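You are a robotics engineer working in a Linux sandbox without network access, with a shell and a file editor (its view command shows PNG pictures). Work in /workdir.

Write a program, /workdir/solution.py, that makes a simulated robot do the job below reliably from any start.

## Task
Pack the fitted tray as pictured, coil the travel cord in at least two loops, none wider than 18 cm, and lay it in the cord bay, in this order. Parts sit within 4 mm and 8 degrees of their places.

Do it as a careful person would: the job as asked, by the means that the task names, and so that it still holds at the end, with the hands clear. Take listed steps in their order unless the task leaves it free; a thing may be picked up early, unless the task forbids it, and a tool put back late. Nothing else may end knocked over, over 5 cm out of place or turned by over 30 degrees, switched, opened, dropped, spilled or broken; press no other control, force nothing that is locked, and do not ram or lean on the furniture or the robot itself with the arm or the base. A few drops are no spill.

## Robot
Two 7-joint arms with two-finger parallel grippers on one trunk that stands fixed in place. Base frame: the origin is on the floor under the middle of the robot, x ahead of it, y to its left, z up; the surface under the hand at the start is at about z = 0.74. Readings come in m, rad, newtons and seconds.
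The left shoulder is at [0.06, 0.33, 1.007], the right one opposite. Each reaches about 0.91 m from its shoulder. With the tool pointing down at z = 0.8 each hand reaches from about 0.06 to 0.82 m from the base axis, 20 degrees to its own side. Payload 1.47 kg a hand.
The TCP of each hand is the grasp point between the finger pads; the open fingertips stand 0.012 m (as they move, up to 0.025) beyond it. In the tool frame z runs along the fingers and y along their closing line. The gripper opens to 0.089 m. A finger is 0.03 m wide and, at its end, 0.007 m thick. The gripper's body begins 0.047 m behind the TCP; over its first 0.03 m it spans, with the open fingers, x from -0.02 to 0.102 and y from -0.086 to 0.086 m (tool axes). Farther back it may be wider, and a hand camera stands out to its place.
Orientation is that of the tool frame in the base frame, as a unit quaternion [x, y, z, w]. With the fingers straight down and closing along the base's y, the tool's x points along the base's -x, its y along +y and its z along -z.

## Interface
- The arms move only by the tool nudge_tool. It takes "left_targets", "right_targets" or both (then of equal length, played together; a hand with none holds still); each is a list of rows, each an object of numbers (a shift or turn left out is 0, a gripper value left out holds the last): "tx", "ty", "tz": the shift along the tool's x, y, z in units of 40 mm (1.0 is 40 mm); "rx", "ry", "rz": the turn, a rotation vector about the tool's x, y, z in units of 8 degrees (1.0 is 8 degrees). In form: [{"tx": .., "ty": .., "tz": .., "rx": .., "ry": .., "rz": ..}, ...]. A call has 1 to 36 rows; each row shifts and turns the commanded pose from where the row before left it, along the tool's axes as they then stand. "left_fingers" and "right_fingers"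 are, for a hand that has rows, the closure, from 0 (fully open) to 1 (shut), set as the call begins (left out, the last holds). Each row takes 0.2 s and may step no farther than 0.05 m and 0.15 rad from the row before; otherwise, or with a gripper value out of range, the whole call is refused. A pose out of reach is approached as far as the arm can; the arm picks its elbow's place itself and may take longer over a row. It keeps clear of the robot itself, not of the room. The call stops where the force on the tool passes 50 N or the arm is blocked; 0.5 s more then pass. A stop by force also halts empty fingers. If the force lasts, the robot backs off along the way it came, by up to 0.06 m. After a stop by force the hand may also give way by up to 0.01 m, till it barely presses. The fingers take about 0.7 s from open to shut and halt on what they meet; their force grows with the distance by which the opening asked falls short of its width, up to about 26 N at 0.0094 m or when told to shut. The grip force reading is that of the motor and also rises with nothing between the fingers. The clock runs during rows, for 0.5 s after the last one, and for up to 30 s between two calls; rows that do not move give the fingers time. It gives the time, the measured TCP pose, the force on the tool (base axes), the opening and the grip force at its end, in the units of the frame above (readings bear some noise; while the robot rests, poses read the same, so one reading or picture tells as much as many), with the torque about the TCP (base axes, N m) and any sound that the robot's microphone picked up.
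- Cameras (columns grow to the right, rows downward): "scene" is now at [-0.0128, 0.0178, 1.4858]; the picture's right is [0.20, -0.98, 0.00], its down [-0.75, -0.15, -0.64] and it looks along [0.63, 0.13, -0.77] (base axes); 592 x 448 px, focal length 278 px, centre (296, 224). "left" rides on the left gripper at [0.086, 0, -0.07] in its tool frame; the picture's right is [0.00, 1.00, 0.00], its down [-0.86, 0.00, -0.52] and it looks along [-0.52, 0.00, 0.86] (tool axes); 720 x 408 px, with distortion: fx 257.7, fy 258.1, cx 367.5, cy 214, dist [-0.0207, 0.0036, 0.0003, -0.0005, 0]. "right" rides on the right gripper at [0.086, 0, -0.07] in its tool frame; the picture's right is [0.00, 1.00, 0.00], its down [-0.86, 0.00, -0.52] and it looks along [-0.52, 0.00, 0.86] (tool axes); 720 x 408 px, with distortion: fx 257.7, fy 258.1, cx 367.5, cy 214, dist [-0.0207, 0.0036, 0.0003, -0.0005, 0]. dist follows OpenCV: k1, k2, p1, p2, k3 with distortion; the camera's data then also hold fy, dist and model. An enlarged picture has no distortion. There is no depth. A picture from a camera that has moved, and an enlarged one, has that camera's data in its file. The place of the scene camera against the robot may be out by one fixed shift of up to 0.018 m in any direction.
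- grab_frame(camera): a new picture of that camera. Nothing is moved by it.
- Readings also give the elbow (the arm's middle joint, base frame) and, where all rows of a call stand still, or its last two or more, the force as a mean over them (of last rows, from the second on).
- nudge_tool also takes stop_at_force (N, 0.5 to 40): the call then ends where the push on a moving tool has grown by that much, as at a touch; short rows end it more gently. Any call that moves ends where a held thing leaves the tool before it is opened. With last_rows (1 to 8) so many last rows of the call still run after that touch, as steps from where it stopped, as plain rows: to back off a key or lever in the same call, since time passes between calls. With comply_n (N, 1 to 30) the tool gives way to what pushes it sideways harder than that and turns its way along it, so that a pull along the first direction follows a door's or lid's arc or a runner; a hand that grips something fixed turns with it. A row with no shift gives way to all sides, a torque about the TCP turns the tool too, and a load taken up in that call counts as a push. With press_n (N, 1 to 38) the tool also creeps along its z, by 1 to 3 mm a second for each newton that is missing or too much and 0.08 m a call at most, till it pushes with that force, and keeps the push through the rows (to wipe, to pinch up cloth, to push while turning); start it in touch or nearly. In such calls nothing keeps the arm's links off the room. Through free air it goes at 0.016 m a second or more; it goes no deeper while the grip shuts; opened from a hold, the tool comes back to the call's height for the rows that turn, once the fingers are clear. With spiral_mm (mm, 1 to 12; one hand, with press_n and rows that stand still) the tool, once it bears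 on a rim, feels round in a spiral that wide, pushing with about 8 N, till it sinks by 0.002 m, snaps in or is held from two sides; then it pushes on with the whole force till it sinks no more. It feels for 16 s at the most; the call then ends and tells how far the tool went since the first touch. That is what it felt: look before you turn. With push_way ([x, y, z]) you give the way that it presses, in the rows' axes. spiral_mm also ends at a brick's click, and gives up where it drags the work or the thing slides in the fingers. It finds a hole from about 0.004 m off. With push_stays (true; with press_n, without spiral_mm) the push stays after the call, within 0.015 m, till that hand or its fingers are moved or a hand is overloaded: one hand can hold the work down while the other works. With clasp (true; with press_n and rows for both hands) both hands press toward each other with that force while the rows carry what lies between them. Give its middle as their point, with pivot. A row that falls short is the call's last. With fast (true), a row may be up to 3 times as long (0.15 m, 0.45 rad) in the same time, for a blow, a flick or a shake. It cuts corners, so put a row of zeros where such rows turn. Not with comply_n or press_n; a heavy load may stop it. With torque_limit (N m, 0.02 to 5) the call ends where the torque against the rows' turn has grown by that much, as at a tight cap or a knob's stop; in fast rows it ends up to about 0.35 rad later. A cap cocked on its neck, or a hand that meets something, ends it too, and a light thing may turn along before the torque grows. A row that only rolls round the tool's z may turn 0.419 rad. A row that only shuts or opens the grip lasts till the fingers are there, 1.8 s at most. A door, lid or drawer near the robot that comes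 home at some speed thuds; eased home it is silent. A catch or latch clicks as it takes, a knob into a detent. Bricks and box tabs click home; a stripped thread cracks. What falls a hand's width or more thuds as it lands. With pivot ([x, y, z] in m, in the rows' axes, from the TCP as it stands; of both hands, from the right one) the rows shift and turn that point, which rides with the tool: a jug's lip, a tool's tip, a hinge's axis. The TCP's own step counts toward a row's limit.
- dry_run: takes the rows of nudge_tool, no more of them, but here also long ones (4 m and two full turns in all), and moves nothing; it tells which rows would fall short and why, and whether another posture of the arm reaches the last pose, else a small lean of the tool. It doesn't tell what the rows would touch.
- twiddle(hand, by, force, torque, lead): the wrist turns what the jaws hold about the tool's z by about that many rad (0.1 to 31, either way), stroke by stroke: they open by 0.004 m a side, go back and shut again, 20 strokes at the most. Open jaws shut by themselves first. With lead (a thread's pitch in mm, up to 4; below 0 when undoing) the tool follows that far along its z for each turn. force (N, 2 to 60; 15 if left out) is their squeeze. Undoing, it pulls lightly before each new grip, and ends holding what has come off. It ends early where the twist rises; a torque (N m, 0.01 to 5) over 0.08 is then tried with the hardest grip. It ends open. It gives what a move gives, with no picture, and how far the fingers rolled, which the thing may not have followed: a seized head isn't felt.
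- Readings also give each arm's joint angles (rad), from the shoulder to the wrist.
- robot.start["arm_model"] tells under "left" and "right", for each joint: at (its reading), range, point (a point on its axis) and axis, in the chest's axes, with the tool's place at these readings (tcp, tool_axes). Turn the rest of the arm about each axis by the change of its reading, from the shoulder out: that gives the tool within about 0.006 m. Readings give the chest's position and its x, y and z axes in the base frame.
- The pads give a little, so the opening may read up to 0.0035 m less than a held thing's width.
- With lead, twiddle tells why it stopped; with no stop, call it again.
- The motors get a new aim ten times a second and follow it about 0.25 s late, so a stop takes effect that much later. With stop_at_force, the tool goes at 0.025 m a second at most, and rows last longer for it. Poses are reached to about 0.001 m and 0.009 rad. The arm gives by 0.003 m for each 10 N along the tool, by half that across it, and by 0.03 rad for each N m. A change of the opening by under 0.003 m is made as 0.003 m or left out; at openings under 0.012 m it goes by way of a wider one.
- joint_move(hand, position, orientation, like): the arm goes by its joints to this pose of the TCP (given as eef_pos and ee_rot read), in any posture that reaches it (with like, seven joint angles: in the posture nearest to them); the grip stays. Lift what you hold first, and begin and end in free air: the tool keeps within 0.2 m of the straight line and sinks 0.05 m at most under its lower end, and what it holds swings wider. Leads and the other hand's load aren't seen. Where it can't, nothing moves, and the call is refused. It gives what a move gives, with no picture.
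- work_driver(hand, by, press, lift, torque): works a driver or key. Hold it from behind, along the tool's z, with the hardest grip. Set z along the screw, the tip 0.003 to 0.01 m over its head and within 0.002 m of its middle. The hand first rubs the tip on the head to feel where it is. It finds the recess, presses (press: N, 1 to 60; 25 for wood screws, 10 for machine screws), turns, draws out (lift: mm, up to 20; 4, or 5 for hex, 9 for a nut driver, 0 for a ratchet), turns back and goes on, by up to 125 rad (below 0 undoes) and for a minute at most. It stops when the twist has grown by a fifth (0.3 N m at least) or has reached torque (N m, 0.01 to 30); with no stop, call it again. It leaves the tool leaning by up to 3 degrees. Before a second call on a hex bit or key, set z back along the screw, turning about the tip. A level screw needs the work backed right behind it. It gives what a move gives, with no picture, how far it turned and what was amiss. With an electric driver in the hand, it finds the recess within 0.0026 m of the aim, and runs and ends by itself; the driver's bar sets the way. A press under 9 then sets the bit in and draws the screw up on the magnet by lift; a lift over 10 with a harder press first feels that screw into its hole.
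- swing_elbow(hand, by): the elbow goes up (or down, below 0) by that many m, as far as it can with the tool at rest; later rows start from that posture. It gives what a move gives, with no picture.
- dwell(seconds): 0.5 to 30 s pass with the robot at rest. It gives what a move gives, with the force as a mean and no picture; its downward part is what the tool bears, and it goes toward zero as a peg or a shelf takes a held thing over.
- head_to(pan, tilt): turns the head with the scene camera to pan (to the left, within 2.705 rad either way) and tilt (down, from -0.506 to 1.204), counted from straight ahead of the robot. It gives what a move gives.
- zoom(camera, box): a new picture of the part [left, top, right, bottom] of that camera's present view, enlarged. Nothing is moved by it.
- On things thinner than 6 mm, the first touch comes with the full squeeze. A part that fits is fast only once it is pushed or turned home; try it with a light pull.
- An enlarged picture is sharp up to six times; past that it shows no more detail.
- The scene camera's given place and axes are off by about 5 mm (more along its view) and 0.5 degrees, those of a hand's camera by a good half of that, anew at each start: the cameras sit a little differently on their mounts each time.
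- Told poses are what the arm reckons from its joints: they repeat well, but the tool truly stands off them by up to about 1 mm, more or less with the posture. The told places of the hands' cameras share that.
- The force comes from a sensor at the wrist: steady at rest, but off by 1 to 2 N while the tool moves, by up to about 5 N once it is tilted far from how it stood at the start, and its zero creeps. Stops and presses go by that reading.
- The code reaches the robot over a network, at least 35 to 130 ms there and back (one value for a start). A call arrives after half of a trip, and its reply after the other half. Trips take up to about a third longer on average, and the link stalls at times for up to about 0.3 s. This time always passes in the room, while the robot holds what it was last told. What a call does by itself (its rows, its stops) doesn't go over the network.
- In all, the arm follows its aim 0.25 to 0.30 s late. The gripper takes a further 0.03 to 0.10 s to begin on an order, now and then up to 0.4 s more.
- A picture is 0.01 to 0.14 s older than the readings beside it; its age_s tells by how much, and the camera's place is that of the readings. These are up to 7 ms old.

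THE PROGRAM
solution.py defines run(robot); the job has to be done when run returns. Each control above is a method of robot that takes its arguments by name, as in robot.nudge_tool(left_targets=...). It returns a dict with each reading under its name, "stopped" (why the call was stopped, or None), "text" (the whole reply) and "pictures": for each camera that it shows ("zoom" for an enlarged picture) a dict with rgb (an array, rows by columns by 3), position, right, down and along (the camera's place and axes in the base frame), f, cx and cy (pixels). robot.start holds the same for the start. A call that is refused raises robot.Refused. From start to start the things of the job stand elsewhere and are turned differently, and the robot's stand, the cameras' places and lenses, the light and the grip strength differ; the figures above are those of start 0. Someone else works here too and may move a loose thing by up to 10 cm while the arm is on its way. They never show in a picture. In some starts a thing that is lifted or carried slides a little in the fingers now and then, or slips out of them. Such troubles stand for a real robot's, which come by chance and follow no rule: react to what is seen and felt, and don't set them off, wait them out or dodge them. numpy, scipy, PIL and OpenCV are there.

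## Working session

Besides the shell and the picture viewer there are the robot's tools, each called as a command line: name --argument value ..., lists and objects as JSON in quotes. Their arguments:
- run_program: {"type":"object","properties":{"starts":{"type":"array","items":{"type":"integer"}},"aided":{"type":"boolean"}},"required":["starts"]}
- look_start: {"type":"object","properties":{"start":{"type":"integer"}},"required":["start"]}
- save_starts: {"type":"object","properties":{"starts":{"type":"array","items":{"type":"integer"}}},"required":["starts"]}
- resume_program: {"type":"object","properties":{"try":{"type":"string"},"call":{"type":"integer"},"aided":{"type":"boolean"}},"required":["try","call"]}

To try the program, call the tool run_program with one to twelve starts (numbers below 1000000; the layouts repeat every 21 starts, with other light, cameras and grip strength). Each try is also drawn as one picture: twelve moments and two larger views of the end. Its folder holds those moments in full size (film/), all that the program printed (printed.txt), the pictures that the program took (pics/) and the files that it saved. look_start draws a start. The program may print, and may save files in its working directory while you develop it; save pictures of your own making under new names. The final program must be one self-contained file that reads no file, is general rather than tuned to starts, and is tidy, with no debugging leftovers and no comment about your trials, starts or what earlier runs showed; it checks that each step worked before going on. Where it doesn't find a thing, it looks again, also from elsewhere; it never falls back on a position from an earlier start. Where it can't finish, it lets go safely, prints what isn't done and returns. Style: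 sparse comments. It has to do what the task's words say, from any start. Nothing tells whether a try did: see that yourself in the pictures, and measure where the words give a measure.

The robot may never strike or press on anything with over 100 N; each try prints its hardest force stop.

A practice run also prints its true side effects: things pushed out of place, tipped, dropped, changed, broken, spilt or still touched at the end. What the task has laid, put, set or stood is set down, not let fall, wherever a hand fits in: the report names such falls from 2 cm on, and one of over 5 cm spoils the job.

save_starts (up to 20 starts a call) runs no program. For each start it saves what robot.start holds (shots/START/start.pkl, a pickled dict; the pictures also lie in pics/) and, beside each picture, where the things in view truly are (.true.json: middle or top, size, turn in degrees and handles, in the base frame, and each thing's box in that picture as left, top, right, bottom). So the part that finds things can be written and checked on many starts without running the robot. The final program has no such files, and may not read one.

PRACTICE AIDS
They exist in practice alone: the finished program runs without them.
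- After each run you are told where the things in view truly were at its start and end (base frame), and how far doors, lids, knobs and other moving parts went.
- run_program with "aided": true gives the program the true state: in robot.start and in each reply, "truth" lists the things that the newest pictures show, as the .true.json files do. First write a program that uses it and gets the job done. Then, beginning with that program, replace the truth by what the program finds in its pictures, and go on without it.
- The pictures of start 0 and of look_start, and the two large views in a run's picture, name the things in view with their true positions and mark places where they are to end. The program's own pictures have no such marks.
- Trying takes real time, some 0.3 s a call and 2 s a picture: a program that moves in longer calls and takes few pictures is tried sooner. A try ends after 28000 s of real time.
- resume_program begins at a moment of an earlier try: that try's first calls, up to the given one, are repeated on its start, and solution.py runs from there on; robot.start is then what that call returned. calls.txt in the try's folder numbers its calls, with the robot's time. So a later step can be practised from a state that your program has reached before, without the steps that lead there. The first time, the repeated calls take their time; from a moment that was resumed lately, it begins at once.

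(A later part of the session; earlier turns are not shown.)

```bash
cd /workdir; ls; ls dev dev/src; wc -l dev/src/*
```

```text
MUJOCO_LOG.TXT
__pycache__
dev
pics
runs
shots
solution.py
start0
tab.py
dev:
P1.pkl
P2cam.pkl
P2tcp.pkl
P3avgavg.pkl
P3camcam.pkl
P3camtcp.pkl
P3tcpcam.pkl
P3tcptcp.pkl
base.py
cal2.py
cal3.py
cal4.py
cma.py
cord0.npy
cordlen.py
ctx018.py
ctx_027_start2.py
ctx_027_start3.py
ctx_027_start5.py
ctx_027_start7.py
ctx_048_start10.py
ctx_048_start11.py
ctx_048_start8.py
ctx_051_start15.py
ctx_051_start22.py
cv.py
cw.py
cw2.py
data.py
e_all.py
e_c1.py
e_c2.py
e_c3.py
e_d1.py
e_d2.py
e_d3.py
e_d4.py
e_d5.py
e_f.py
e_flip.py
e_g.py
e_p1.py
e_p2.py
e_p3.py
e_p4.py
e_pack.py
e_rel.py
e_s.py
e_survey.py
e_win.py
exp.py
fit.py
fit3.npy
h1.py
h2.py
h3.py
h3_best.txt
h3v.py
h4.py
k1.py
k1_a1.npy
k1v.py
kin.py
l1.py
layouts.py
lib.py
m1.py
m2.py
m2_high1.npy
m3.py
m4.py
m5.py
m5_a.npy
mk.sh
mkctx.py
mont.py
n1.py
n2.py
opt_A.npy
opt_B.npy
ov.py
p2.py
p2_0.58.npy
p2view.py
p3.py
parts1.py
parts2.py
pq.py
pv.py
r1.py
r2.npy
r2.py
rect.py
rod.py
rod2.py
rodcal.py
rodfit.npy
rodview.py
seq.py
seqview.py
shape.py
shim.py
slides.py
src
sv.py
t_all.py
t_carve.py
t_coil.py
t_col.py
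t_cr.py
t_find.py
t_flip.py
t_held.py
t_ik.py
t_keys.py
t_lead.py
t_low.py
t_plan.py
t_spot.py
t_sw.py
t_tr.py
t_wf.py
t_z.py
tray1.py
tray2.py
tray3.py
w3.py
wind.py
wind2.py
x_cord.py

dev/src:
00_head.py
10_arm.py
20_view.py
30_fit.py
35_tray.py
40_parts.py
45_find.py
50_room.py
55_move.py
57_look.py
58_pack.py
60_trace.py
62_coil.py
   62 dev/src/00_head.py
  150 dev/src/10_arm.py
   81 dev/src/20_view.py
   43 dev/src/30_fit.py
  112 dev/src/35_tray.py
  103 dev/src/40_parts.py
  136 dev/src/45_find.py
  115 dev/src/50_room.py
   86 dev/src/55_move.py
  135 dev/src/57_look.py
  251 dev/src/58_pack.py
   78 dev/src/60_trace.py
  264 dev/src/62_coil.py
 1616 total
```

```bash
cd /workdir; cat dev/src/00_head.py dev/src/10_arm.py dev/src/55_move.py
```

```text
"""Pack the fitted tray as its leaflet shows, then coil the travel cord into the cord bay."""
import collections
import itertools

import cv2
import numpy as np
from scipy.ndimage import gaussian_filter1d, maximum_filter1d
from scipy.optimize import least_squares
from scipy.spatial import cKDTree
from scipy.spatial.transform import Rotation as Rot

TABLE = 0.74
FLOOR = TABLE + 0.005
RIM = TABLE + 0.0288
UP = np.array([0.0, 0.0, 1.0])
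FULL_GAP = 0.0889


class Trouble(Exception):
    """A step did not work out and may be tried again."""


def vec(*values):
    return np.array(values, float)


def unit(v):
    return v / (np.linalg.norm(v, axis=-1, keepdims=True) + 1e-12)


def turn(rotvec):
    return Rot.from_rotvec(rotvec).as_matrix()


def yawed(angle):
    return turn(np.multiply.outer(angle, UP))


def rotvec(R):
    return Rot.from_matrix(R).as_rotvec()


def heading(v):
    return np.arctan2(v[..., 1], v[..., 0])


def wrap(angle, period=2 * np.pi):
    return (angle + period / 2) % period - period / 2


def resample(line, step):
    """Evenly spaced points along a line of points."""
    length = np.r_[0, np.linalg.norm(np.diff(line[:, :3], axis=0), axis=1).cumsum()]
    s = np.linspace(0, length[-1], int(length[-1] / step) + 2)
    return np.array([np.interp(s, length, column) for column in line.T]).T


def aim(yaw=0.0, pitch=0.0, roll=0.0):
    """Fingers down, tipped toward the heading yaw by pitch; at roll 0 the camera leads."""
    return Rot.from_euler("ZYZ", [yaw, -pitch, roll]).as_matrix() @ np.diag([1.0, -1.0, -1.0])


# ---------------------------------------------------------------- arms

def tip_depth(gap):
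    """How far the fingertips stand beyond the TCP at this opening."""
    return np.sqrt(0.055 ** 2 - (gap / 2 - 0.009) ** 2) - 0.03004


class Chain:
    """Kinematics of one arm, for many postures at once."""

    def __init__(self, start, side):
        model = start["arm_model"][side]
        origin, axes = np.array(start["chest position"]), np.array(start["chest axes"])
        self.at = np.array(model["at"])
        self.low, self.high = np.array(model["range"]).T
        self.points = origin + np.array(model["point"]) @ axes
        self.axes = unit(np.array(model["axis"]) @ axes)
        self.tcp = origin + np.array(model["tcp"]) @ axes
        self.tool = turn(rotvec((np.array(model["tool_axes"]) @ axes).T))
        self.cross = np.array([np.cross(np.eye(3), a) for a in self.axes])
        self.shoulder = self.points[0]

    def forward(self, q):
        q = np.atleast_2d(q)
        R, t = np.tile(np.eye(3), (len(q), 1, 1)), np.zeros((len(q), 3))
        points, axes = np.zeros((2, len(q), 7, 3))
        for i, K in enumerate(self.cross):
            points[:, i], axes[:, i] = R @ self.points[i] + t, R @ self.axes[i]
            d = (q[:, i] - self.at[i])[:, None, None]
            R = R @ (np.eye(3) + np.sin(d) * K + (1 - np.cos(d)) * (K @ K))
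            t = points[:, i] - R @ self.points[i]
        return R @ self.tcp + t, R @ self.tool, points, axes

    def near_enough(self, p, R):
        """A quick test that leaves out poses far beyond the arm's reach."""
        return np.linalg.norm(p - 0.247 * R[:, :, 2] - self.shoulder, axis=1) < 0.73

    def inverse(self, p, R, q=None, steps=40, swivel=0.0):
        """Joint angles with the elbow high, and how far they miss the pose."""
        p, R = np.atleast_2d(p), np.reshape(R, (-1, 3, 3))
        if q is None:
            q = np.tile([0, 0.3, 0, 1.5, 0, 1.3, 0], (len(p), 1))
            q[:, 0] = np.sign(self.axes[0, 2]) * heading(p - self.shoulder)
            _, Q, _, axes = self.forward(q)
            Q = turn(np.cross(Q[:, :, 2], R[:, :, 2])) @ Q
            sine = (np.cross(Q[:, :, 0], R[:, :, 0]) * R[:, :, 2]).sum(1) * (axes[:, 6, 2] * -1).round()
            q[:, 6] = np.arctan2(sine, (Q[:, :, 0] * R[:, :, 0]).sum(1))
        q = np.array(np.broadcast_to(q, (len(p), 7)))
        for i in range(steps):
            t, Q, points, axes = self.forward(q)
            miss = np.c_[p - t, 0.3 * rotvec(R @ Q.transpose(0, 2, 1))]
            Jt = np.concatenate([np.cross(axes, t[:, None] - points), 0.3 * axes], 2)
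            J = Jt.transpose(0, 2, 1)
            wish = np.zeros_like(q)
            wish[:, 2] = 0.3 * (swivel - q[:, 2]) * (i < steps - 8)
            rest = miss[..., None] - J @ wish[..., None]
            step = wish + (Jt @ np.linalg.solve(J @ Jt + 4e-4 * np.eye(6), rest))[..., 0]
            step *= np.minimum(1, 0.4 / (np.abs(step).max(1, keepdims=True) + 1e-9))
            q = np.clip(q + step, self.low + 0.05, self.high - 0.05)
        return q, np.linalg.norm(miss, axis=1)


class Link:
    """The robot together with its newest readings."""

    def __init__(self, robot):
        self.robot, self.reading = robot, dict(robot.start)

    def call(self, control, **arguments):
        try:
            reply = getattr(self.robot, control)(**arguments)
        except self.robot.Refused as refusal:
            raise Trouble(f"{control} was refused: {refusal}") from None
        self.reading.update(reply)
        return reply


class Hand:
    def __init__(self, link, side):
        self.link, self.side = link, side
        self.chain = Chain(link.reading, side)
        self.mount, self.tint = np.zeros(6), None

    def read(self, name):
        return np.array(self.link.reading[f"{self.side}_{name}"], float)

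    @property
    def p(self):
        return self.read("eef_pos")

    @property
    def R(self):
        return Rot.from_quat(self.read("ee_rot")).as_matrix()

    @property
    def gap(self):
        return float(self.read("finger_gap"))

    def rows(self, poses, step=0.035):
        p, R, rows = self.p, self.R, []
        for q, Q in poses:
            spin = rotvec(R.T @ Q)
            n = max(1, int(np.ceil(max(np.linalg.norm(q - p) / step, np.linalg.norm(spin) / 0.135))))
            for i in range(n):
                values = np.r_[(q - p) @ R @ turn(spin * i / n) / 0.04, np.degrees(spin) / 8] / n
                rows.append(dict(zip(("tx", "ty", "tz", "rx", "ry", "rz"), values.tolist())))
            p, R = q, Q
        return rows

    def follow(self, poses, step=0.035, **options):
        """Move through the poses; gives the reason if the move was stopped."""
        rows = self.rows(poses, step)
        for i in range(0, len(rows), 36):
            reply = self.link.call("nudge_tool", **{f"{self.side}_targets": rows[i:i + 36]}, **options)
            if reply["stopped"]:
                return reply["stopped"]
        return None

    def move(self, p, R=None, step=0.035, **options):
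        return self.follow([(np.array(p, float), self.R if R is None else R)], step, **options)

    def jump(self, p, R, like=None):
        """Go to a pose in free air by the joints."""
        if like is None:
            q, miss = self.chain.inverse(p, R)
            if miss[0] > 0.002:
                raise Trouble("a pose is out of reach")
            like = q[0]
        reply = self.link.call("joint_move", hand=self.side, position=np.array(p, float).tolist(),
                               orientation=Rot.from_matrix(R).as_quat().tolist(), like=like.tolist())
        if reply["stopped"]:
            raise Trouble(f"the {self.side} arm was stopped: {reply['stopped']}")

    def fingers(self, gap):
        closure = float(np.clip(1 - gap / FULL_GAP, 0, 1))
        self.link.call("nudge_tool", **{f"{self.side}_targets": [{}], f"{self.side}_fingers": closure})
        return self.gap

    def look(self, point=None, size=0.1):
        """An undistorted picture: the whole view, or enlarged round a point."""
        box = [0, 0, 720, 408]
        if point is not None:
            c = ((point - self.p) @ self.R - CAMERA_AT) @ CAMERA_AXES
            half = np.clip(129 * size / c[2], 34, 204) * vec(720 / 408, 1)
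            middle = np.clip(vec(367, 214) + 258 * c[:2] / c[2], half, vec(720, 408) - half)
            box = np.r_[middle - half, middle + half].round().astype(int).tolist()
        picture = self.link.call("zoom", camera=self.side, box=box)["pictures"]["zoom"]
        return View(picture, self.p, self.gap, self.mount, self.tint)


# ---------------------------------------------------------------- moving about

SAFE = 0.04


def outward(hand, p):
    return unit((p - hand.chain.shoulder) * [1, 1, 0])


class Bench:
    """Both arms in the room."""

    def __init__(self, robot):
        self.link, self.room = Link(robot), Room()
        self.hands = self.left, self.right = Hand(self.link, "left"), Hand(self.link, "right")

    def aloft(self, hand, relief, p, R, extra, q=None):
        """A pose well clear of everything that is reached from this one in a straight line."""
        gap, up = hand.gap, max(0, SAFE + extra - relief.hand(p, R, hand.gap, 0.024))
        spots = np.array([p + min(up, 0.3) * UP - pull * outward(hand, p) for pull in (0, 0.02, 0.04, 0.07, 0.1, 0.15, 0.2)])
        angles, miss = hand.chain.inverse(spots, np.tile(R, (len(spots), 1, 1)), q, swivel=0 if q is None else q[2])
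        for spot, q in zip(spots[miss < 0.001], angles[miss < 0.001]):
            line = relief.hand(np.linspace(p, spot, 12), R, gap, 0.004)
            if line.min() >= min(line[0], 0.01) - 0.001 and relief.hand(spot, R, gap, 0.024) > SAFE - 0.005:
                return spot, q
        return None

    def travel(self, hand, p, R):
        """Take the empty hand to a pose, over everything in between."""
        if np.linalg.norm(hand.p - p) < 0.004 and np.linalg.norm(rotvec(hand.R.T @ R)) < 0.03:
            return
        relief, now = self.room.relief(), hand.read("joint angles")
        for extra in (0, 0.03, 0.07, 0.12, 0.2):
            start, goal = self.aloft(hand, relief, hand.p, hand.R, extra, now), self.aloft(hand, relief, p, R, extra)
            if start is None or goal is None:
                continue
            tcp, tool, joints, _ = hand.chain.forward(np.linspace(start[1], goal[1], 20))
            if relief.hand(tcp, tool, hand.gap, 0.016).min() > SAFE - 0.015 and relief.arm(joints).min() > 0:
                if np.linalg.norm(start[0] - hand.p) > 0.002:
                    hand.move(start[0])
                hand.jump(goal[0], R, goal[1])
                if np.linalg.norm(goal[0] - p) > 0.002 and hand.move(p, R):
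                    raise Trouble(f"the {hand.side} hand was held up on its way")
                return
        raise Trouble(f"there is no clear way for the {hand.side} hand")

    def park(self, hand):
        side = 0.28 if hand is self.left else -0.45
        self.travel(hand, vec(0.33, side, 1.08), aim())

    def go(self, hand, p, R):
        """Travel with the other arm out of the way."""
        self.park(self.left if hand is self.right else self.right)
        try:
            self.travel(hand, p, R)
        except Trouble as why:
            log("via park:", why)  #D
            self.park(hand)
            self.travel(hand, p, R)

    def glance(self, hand, eye, target, facing, size=None):
        """A picture of the target from about there, or None if the hand cannot get there."""
        relief = self.room.relief()
        tries = [viewpoint(eye - pull * outward(hand, eye), target, np.radians(facing + more))
                 for pull in (0, 0.03, 0.06, 0.1, 0.15, 0.2) for more in (0, 30, -30)]
        p, R = map(np.array, zip(*tries))
        q, miss = hand.chain.inverse(p, R)
        fine = (miss < 0.001) & (relief.hand(p, R, hand.gap, 0.024) > SAFE) & (relief.arm(hand.chain.forward(q)[2]) > 0)
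        for i in np.flatnonzero(fine)[:2]:
            try:
                self.go(hand, p[i], R[i])
                return hand.look() if size is None else hand.look(target, size)
            except Trouble as why:
                log("glance:", why)  #D
        return None

    def tour(self, hand, centre, stops, size=None):
        """Pictures from several stops: (eye, target) from the centre, and the heading faced."""
        centre = vec(centre[0], centre[1], TABLE)
        views = [self.glance(hand, centre + eye, centre + [*target, 0], facing, size) for eye, target, facing in stops]
        views = [view for view in views if view is not None]
        if not views:
            raise Trouble(f"the {hand.side} hand cannot get a view")
        return views
```

```bash
cd /workdir; cat dev/src/62_coil.py
```

```text
# ---------------------------------------------------------------- coiling the cord

# The cord is springy, so no twist may stay in it. Its plug is first led round to lie across it; this ring is
# then pinched shut and turned once more round on its way into the bay, which makes the second loop.
# Keys of a stroke: x, y in the tray's frame, z, the heading of the cord in the grip, and the hand's lean along x and y.
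STRETCH = vec((-0.225, -0.66, 1.0, -80), (-0.175, -0.61, 0.90, -60), (-0.005, -0.45, 0.80, 10), (0.055, -0.40, 0.79, 40))
AROUND = vec((0.095, -0.36, 0.80, 60), (0.055, -0.23, 0.82, 130), (-0.065, -0.17, 0.83, 200), (-0.145, -0.2, 0.81, 245),
             (-0.23, -0.2, 0.795, 250), (-0.33, -0.228, 0.785, 244))
RAISED = vec(-0.205, -0.30, 0.88, -85)
ROUND_AGAIN = vec((-0.2, -0.35, 0.91, 75), (-0.125, -0.35, 0.83, 80), (-0.138, -0.276, 0.825, 112), (-0.176, -0.21, 0.825, 142),
                  (-0.22, -0.16, 0.82, 168), (-0.25, -0.125, 0.81, 185), (-0.25, -0.125, 0.79, 185))
INTO_BAY = vec((-0.165, -0.16, 0.82, 208, 30), (-0.135, -0.172, 0.83, 245, 30), (-0.105, -0.17, 0.83, 285, 10),
               (-0.10, -0.14, 0.865, 300, 0), (-0.08, -0.13, 0.865, 340, 0), (-0.08, -0.152, 0.82, 346, 0), (-0.08, -0.158, 0.777, 348, 0))
OVER_BAY = [((-0.04, -0.16, 0.27), (-0.04, -0.17), 90), ((-0.14, -0.15, 0.27), (-0.05, -0.17), 90),
            ((0.03, -0.15, 0.27), (-0.04, -0.17), 90), ((-0.07, -0.1, 0.27), (-0.12, -0.1), 0)]
LEAD, PINCH_AT, TAIL = 0.20, 0.625, 0.055  # from the dryer to the first and to the second loop, and from that to the plug
WATCH = ((-0.27, 0.08, 0.28), (-0.2, -0.04), -75)
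PLUG_GRIP = TABLE + 0.026
OVER_CORD = [((-0.205, -0.36, 0.38), (-0.205, -0.36), 90), ((-0.005, -0.16, 0.38), (-0.105, -0.13), 90),
             ((-0.275, -0.16, 0.38), (-0.205, -0.11), 90), ((-0.175, -0.01, 0.38), (-0.175, 0.02), 90)]
Crossing = collections.namedtuple("Crossing", "first tail point heading angle")


def crossing(cord):
    """Where the cord's end lies across it, or None."""
    fine = resample(cord, 0.002)
    s, angle = np.linspace(0, CORD_LENGTH, len(fine)), headings(fine)
    apart = np.linalg.norm(fine[:, None, :2] - fine[:, :2], axis=2)
    apart[(s[:, None] > s - 0.25) | (s < 0.8) | (s[:, None] < 0.35)] = 1
    i, j = np.unravel_index(apart.argmin(), apart.shape)
    between = angle[i] - angle[j] + 360
    if apart[i, j] < 0.004 and 10 < between < 130:
        return Crossing(s[i], CORD_LENGTH - s[j], (fine[i] + fine[j]) / 2, angle[i] - between / 2, between)
    return None


def leaned(hand, p, R):
    """The same attitude, tipped outward as far as the arm needs to reach the point."""
    way, angle = outward(hand, p), np.radians(np.arange(0, 45, 0.5))
    far, high = (p - hand.chain.shoulder) @ way, p[2] - hand.chain.shoulder[2]
    wrist = np.hypot(far - 0.247 * np.sin(angle) - 0.076 * np.cos(angle), high + 0.247 * np.cos(angle) - 0.076 * np.sin(angle))
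    more = angle[(wrist < 0.638).argmax()] - np.arcsin(R[:, 2] @ way)
    return turn(max(more, 0) * np.clip((far - 0.55) / 0.07, 0, 1) * np.cross(way, UP)) @ R


class Coiler(Packer):
    """Coils the cord with the right hand; back tells whether the tool's x points back along the cord."""

    def pose(self, key, back):
        p, (course, bank, pitch) = from_tray(self.room.tray, key[:3]), np.radians(np.r_[key, 0, 0][3:6])
        R = Rot.from_euler("ZYX", [self.room.tray[2] + course, -pitch, bank]).as_matrix()
        R = leaned(self.right, p, R @ aim(np.pi * back))
        return p - 0.022 * (R[:, 2] + UP), R

    def key(self, point, course):
        return np.r_[to_tray(self.room.tray, point), course - np.degrees(self.room.tray[2])]

    def stroke(self, keys, back):
        keys, poses = [np.r_[key, 0, 0][:6] for key in keys], []
        for a, b in zip(keys, keys[1:]):
            n = int(max(np.linalg.norm(b[:3] - a[:3]) / 0.022, np.linalg.norm(b[3:] - a[3:]) / 7)) + 1
            poses += [self.pose(key, back) for key in np.linspace(a, b, n + 1)[1:]]
        stop = self.right.follow(poses)
        log("stroke", stop, keys[-1][:4], (self.right.p - poses[-1][0]) * 1000, np.degrees(np.linalg.norm(rotvec(self.right.R.T @ poses[-1][1]))).round(1), self.right.read("joint angles").round(2), self.right.gap)  #D
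        return stop

    def line(self, views, search=LOOSE, length=CORD_LENGTH):
        dryer = self.room.parts["dryer"]
        root = moved(dryer, vec(0.054, 0, 0) + 0.136 * HANDLE_WAY)
        return trace_cord(views, root, dryer[:3, :3] @ HANDLE_WAY, self.room.tray, search, length)

    def trace(self, stops=OVER_CORD):
        """The cord's line and the plug's pose."""
        self.right.fingers(0)
        views = self.tour(self.right, self.room.tray, stops)
        cord, support = self.line(views)
        plug, score = self.find_plug(views, cord[-1])
        log("trace", support.mean().round(2), support.min().round(2), "end", to_tray(self.room.tray, cord[-1]), headings(cord)[-1].round(), "plug", to_tray(self.room.tray, plug[:3, 3]), np.degrees(heading(plug[:3, 0])).round(), round(score, 2), *[np.array([x]).ravel() for x in crossing(cord) or ()]); np.save(f"trace_{TAG[0]}.npy", cord)  #D
        return cord, plug

    def find_plug(self, views, near):
        spots = near * [1, 1, 0] + box_points(*[np.arange(-0.06, 0.06, 0.004)] * 2, [TABLE])
        spots[self.room.on_tray(spots), 2] = FLOOR
        return find("plug", views, spots)

    def take_plug(self, plug, course, back):
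        """Grip the plug, which points about along course; gives the key of the grip."""
        hand = self.right
        for height in (HOVER, 0):
            course += np.degrees(wrap(heading(plug[:3, 0]) - np.radians(course)))
            key = self.key(vec(*(plug[:3, 3] - 0.006 * plug[:3, 0])[:2], plug[2, 3] + 0.017), course)
            p, R = self.pose(key, back)
            if height:
                self.go(hand, p + height * UP, R)
                hand.fingers(0.05)
                fit, score = best_fit("plug", [plug], [hand.look(plug[:3, 3], 0.16)], vec(0.004, 0.004, 0, 0, 0, 0.1), (5, 3, 2, 1.5))
                log("plug", (fit - plug)[:3, 3] * 1000, round(score, 2))  #D
                if score < 0.25:
                    raise Trouble("the plug has been moved")
                plug = fit
        hand.move(p + 0.025 * UP, R)
        if hand.move(p, R, stop_at_force=6) or not 0.02 < hand.fingers(0) < 0.033:
            self.release(hand, 0.05)
            raise Trouble("the grip on the plug is wrong")
        return key

    def lead(self, plug, course, keys, back):
        """Take the plug through the keys and set it down under the last; gives about where it lies."""
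        hand = self.right
        first = self.take_plug(plug, course, back)
        last = vec(*keys[-1][:2], PLUG_GRIP + 0.0005, keys[-1][3])
        self.stroke([first, first + vec(0, 0, 0.025, 0), *keys, last + vec(0, 0, 0.012, 0)], back)
        hand.move(*self.pose(last, back), step=0.002, stop_at_force=3)
        if hand.gap < 0.015:
            hand.move(hand.p + HOVER * UP)
            raise Trouble("the plug slipped out of the fingers")
        for gap in (0.029, 0.033, 0.04, 0.05, 0.065):
            hand.fingers(gap)
        hand.move(hand.p + 0.025 * UP, step=0.004)
        hand.move(hand.p + 0.05 * UP)

    def make_loop(self):
        TAG[0] = "a"  #D
        cord, plug = self.trace()
        self.lead(plug, headings(cord)[-1], STRETCH, False)
        TAG[0] = "b"  #D
        self.right.fingers(0)
        spot = from_tray(self.room.tray, STRETCH[-1, :3])
        plug, score = self.find_plug(self.tour(self.right, spot, ROUND, 0.25), spot)
        log("plug", to_tray(self.room.tray, plug[:3, 3]), np.degrees(heading(plug[:3, 0])).round(), round(score, 2))  #D
        self.lead(plug, STRETCH[-1, 3], AROUND, True)

    def adjust_loop(self):
        """Shift the plug till the crossing is where it should be."""
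        for i in range(4):
            TAG[0] = f"c{i}"  #D
            cord, plug = self.trace()
            cross = crossing(cord)
            if cross and abs(cross.first - PINCH_AT) < 0.014 and abs(cross.tail - TAIL) < 0.013:
                return cross
            course = headings(cord)[-1]
            course += np.degrees(wrap(heading(plug[:3, 0]) - np.radians(course)))
            shift = (cord[round(PINCH_AT / CORD_STEP)] - cord[round((CORD_LENGTH - TAIL) / CORD_STEP)]) * [1, 1, 0]
            log("shift", shift)  #D
            self.lead(plug, course, [self.key(plug[:3, 3] - 0.006 * plug[:3, 0] + shift + 0.035 * UP, course)], True)
        raise Trouble("the cord does not stay in a loop")

    def gather(self, p, R, gaps):
        """Find the table with the open fingers and shut them along it."""
        hand = self.right
        hand.move(vec(*p[:2], TABLE + tip_depth(gaps[0]) - 0.004), R, step=0.001, stop_at_force=3)
        ground = hand.p[2] - tip_depth(hand.gap)
        log("touch", round(ground, 4))  #D
        for gap in gaps[1:]:
            hand.move(vec(*p[:2], ground + tip_depth(max(gap, 0.005)) + 0.0002), R, right_fingers=1 - gap / FULL_GAP)
        for _ in range(4):
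            hand.fingers(0)
            log("pinch", hand.gap, hand.read("gripper_force"))  #D
            if hand.read("gripper_force") > 20:
                break
            hand.fingers(hand.gap + 0.0032)

    def pinch(self, cross):
        """Grip both strands at the crossing, with the wrist flipped so that it can turn on afterwards."""
        hand, gaps = self.right, (0.072, 0.062, 0.053, 0.044, 0.034, 0.024, 0.014, 0)
        key = self.key(vec(*cross.point[:2], TABLE + tip_depth(0.005)), cross.heading)
        p, R = self.pose(key, True)
        q, _ = hand.chain.inverse(p + 0.16 * UP, R @ yawed(np.pi))
        q[0, 4:6] = 2.9, -q[0, 5]
        hand.jump(p + 0.16 * UP, R, hand.chain.inverse(p + 0.16 * UP, R, q, 100, 0.35)[0][0])
        hand.fingers(gaps[0])
        hand.move(p + 0.003 * UP, R)
        self.gather(p, R, gaps)
        return key

    def swap_wrist(self, p, R, q):
        """Go over to another posture of the wrist in small steps, the TCP on a straight line."""
        hand = self.right
        start, angles = hand.p, hand.read("joint angles")
        for u in np.linspace(0, 1, 11)[1:]:
            step = angles + u * (q - angles)
            for _ in range(10):
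                tcp, tool, points, axes = hand.chain.forward(step)
                step[[0, 1, 3]] += np.linalg.solve(np.cross(axes[0], tcp[0] - points[0])[[0, 1, 3]].T, start + u * (p - start) - tcp[0])
            hand.jump(tcp[0], tool[0], step)

    def watch(self, length):
        """The first stretch of the cord, seen from both hands."""
        middle = from_tray(self.room.tray, vec(-0.16, -0.15, 0.76))
        return self.line([self.left.look(middle, 0.3), self.right.look()], LIFTED, length)[0]

    def lead_round(self, key):
        """Lead the pinched ring round to the cord's first stretch."""
        hand = self.right
        self.stroke([key, key + vec(0, 0, 0.04, 0), RAISED], True)
        p, R = self.pose(ROUND_AGAIN[0], True)
        self.swap_wrist(p, R, hand.chain.inverse(p, R)[0][0])
        eye, target, facing = WATCH
        centre = vec(*self.room.tray[:2], TABLE)
        self.travel(self.left, *viewpoint(centre + eye, centre + [*target, 0.02], np.radians(facing)))
        TAG[0] = "w"  #D
        self.stroke(ROUND_AGAIN, True)
        return ROUND_AGAIN[-1]

    def take_lead(self, key):
        """Take the cord's first stretch into the grip too, and lift it; gives the key reached."""
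        hand, course = self.right, ROUND_AGAIN[-1, 3]
        inward = yawed(np.radians(course))[:, 1]
        for z in (0.785, 0.777):
            cord = self.watch(LEAD + 0.04)
            last, key = key, self.key(vec(*cord[round(LEAD / CORD_STEP), :2], z) - 0.018 * inward, course)
            log("lower", key * [1000, 1000, 1000, 1], ((cord[18::3] - hand.p) @ hand.R * 1000).round().astype(int).tolist())  #D
            if np.abs(key[:2] - [-0.215, -0.125]).max() > 0.075:
                raise Trouble("the cord does not leave the dryer as it should")
            self.stroke([last, key], True)
        for u in (0.2, 0.4, 0.7, 1):
            p, R = self.pose(key + u * vec(*0.016 * inward, 12), True)
            hand.move(p, R, right_fingers=1 - 0.054 * u / FULL_GAP)
        key += vec(*0.016 * inward, 12)
        self.watch(0.02)  #D
        self.gather(p, R, (0.054, 0.044, 0.034, 0.024, 0.014, 0))
        key[2] = hand.p[2]
        raised = vec(*(key[:2] + [0.012, -0.008]), 0.80, 200, 15)
        self.stroke([key, raised], True)
        return raised

    def holds_lead(self):
        hand = self.right
        end = (self.watch(LEAD - 0.03)[-1] - hand.p) @ hand.R
        log("lead", end * 1000)  #D
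        return end[2] < 0.034

    def stow(self, key):
        hand = self.right
        self.stroke([key, *INTO_BAY[:3]], True)
        self.watch(0.02)  #D
        self.stroke(INTO_BAY[2:5], True)
        self.watch(0.02)  #D
        self.stroke(INTO_BAY[4:], True)
        self.watch(0.02)  #D
        for gap in (0.012, 0.018, 0.026):
            hand.fingers(gap)
        hand.move(hand.p + 0.03 * UP, step=0.004)
        hand.move(hand.p + 0.09 * UP)

    def coil(self):
        self.make_loop()
        key = self.lead_round(self.pinch(self.adjust_loop()))
        for _ in range(3):
            key = self.take_lead(key)
            if self.holds_lead():
                break
        self.stow(key)
        if not self.coiled():
            raise Trouble("the cord does not lie coiled in its bay")

    def coiled(self):
        TAG[0] = "z"  #D
        self.right.fingers(0)
        views = self.tour(self.right, self.room.tray, OVER_BAY, 0.4)
        cord, support = self.line(views, COILED)
        turns, widths = np.ptp(headings(cord)[[0, -1]]) / 360, loop_widths(cord)
        log("coiled?", support.mean().round(2), support.min().round(2), "turns", turns.round(2), np.array(widths), "z", cord[:, 2].mean().round(3), cord[20:, 2].max().round(3), to_tray(self.room.tray, cord[-1])); np.save("trace_z.npy", cord)  #D
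        return support.mean() > 0.8 and turns > 2 and max(widths, default=1) < 0.18
```

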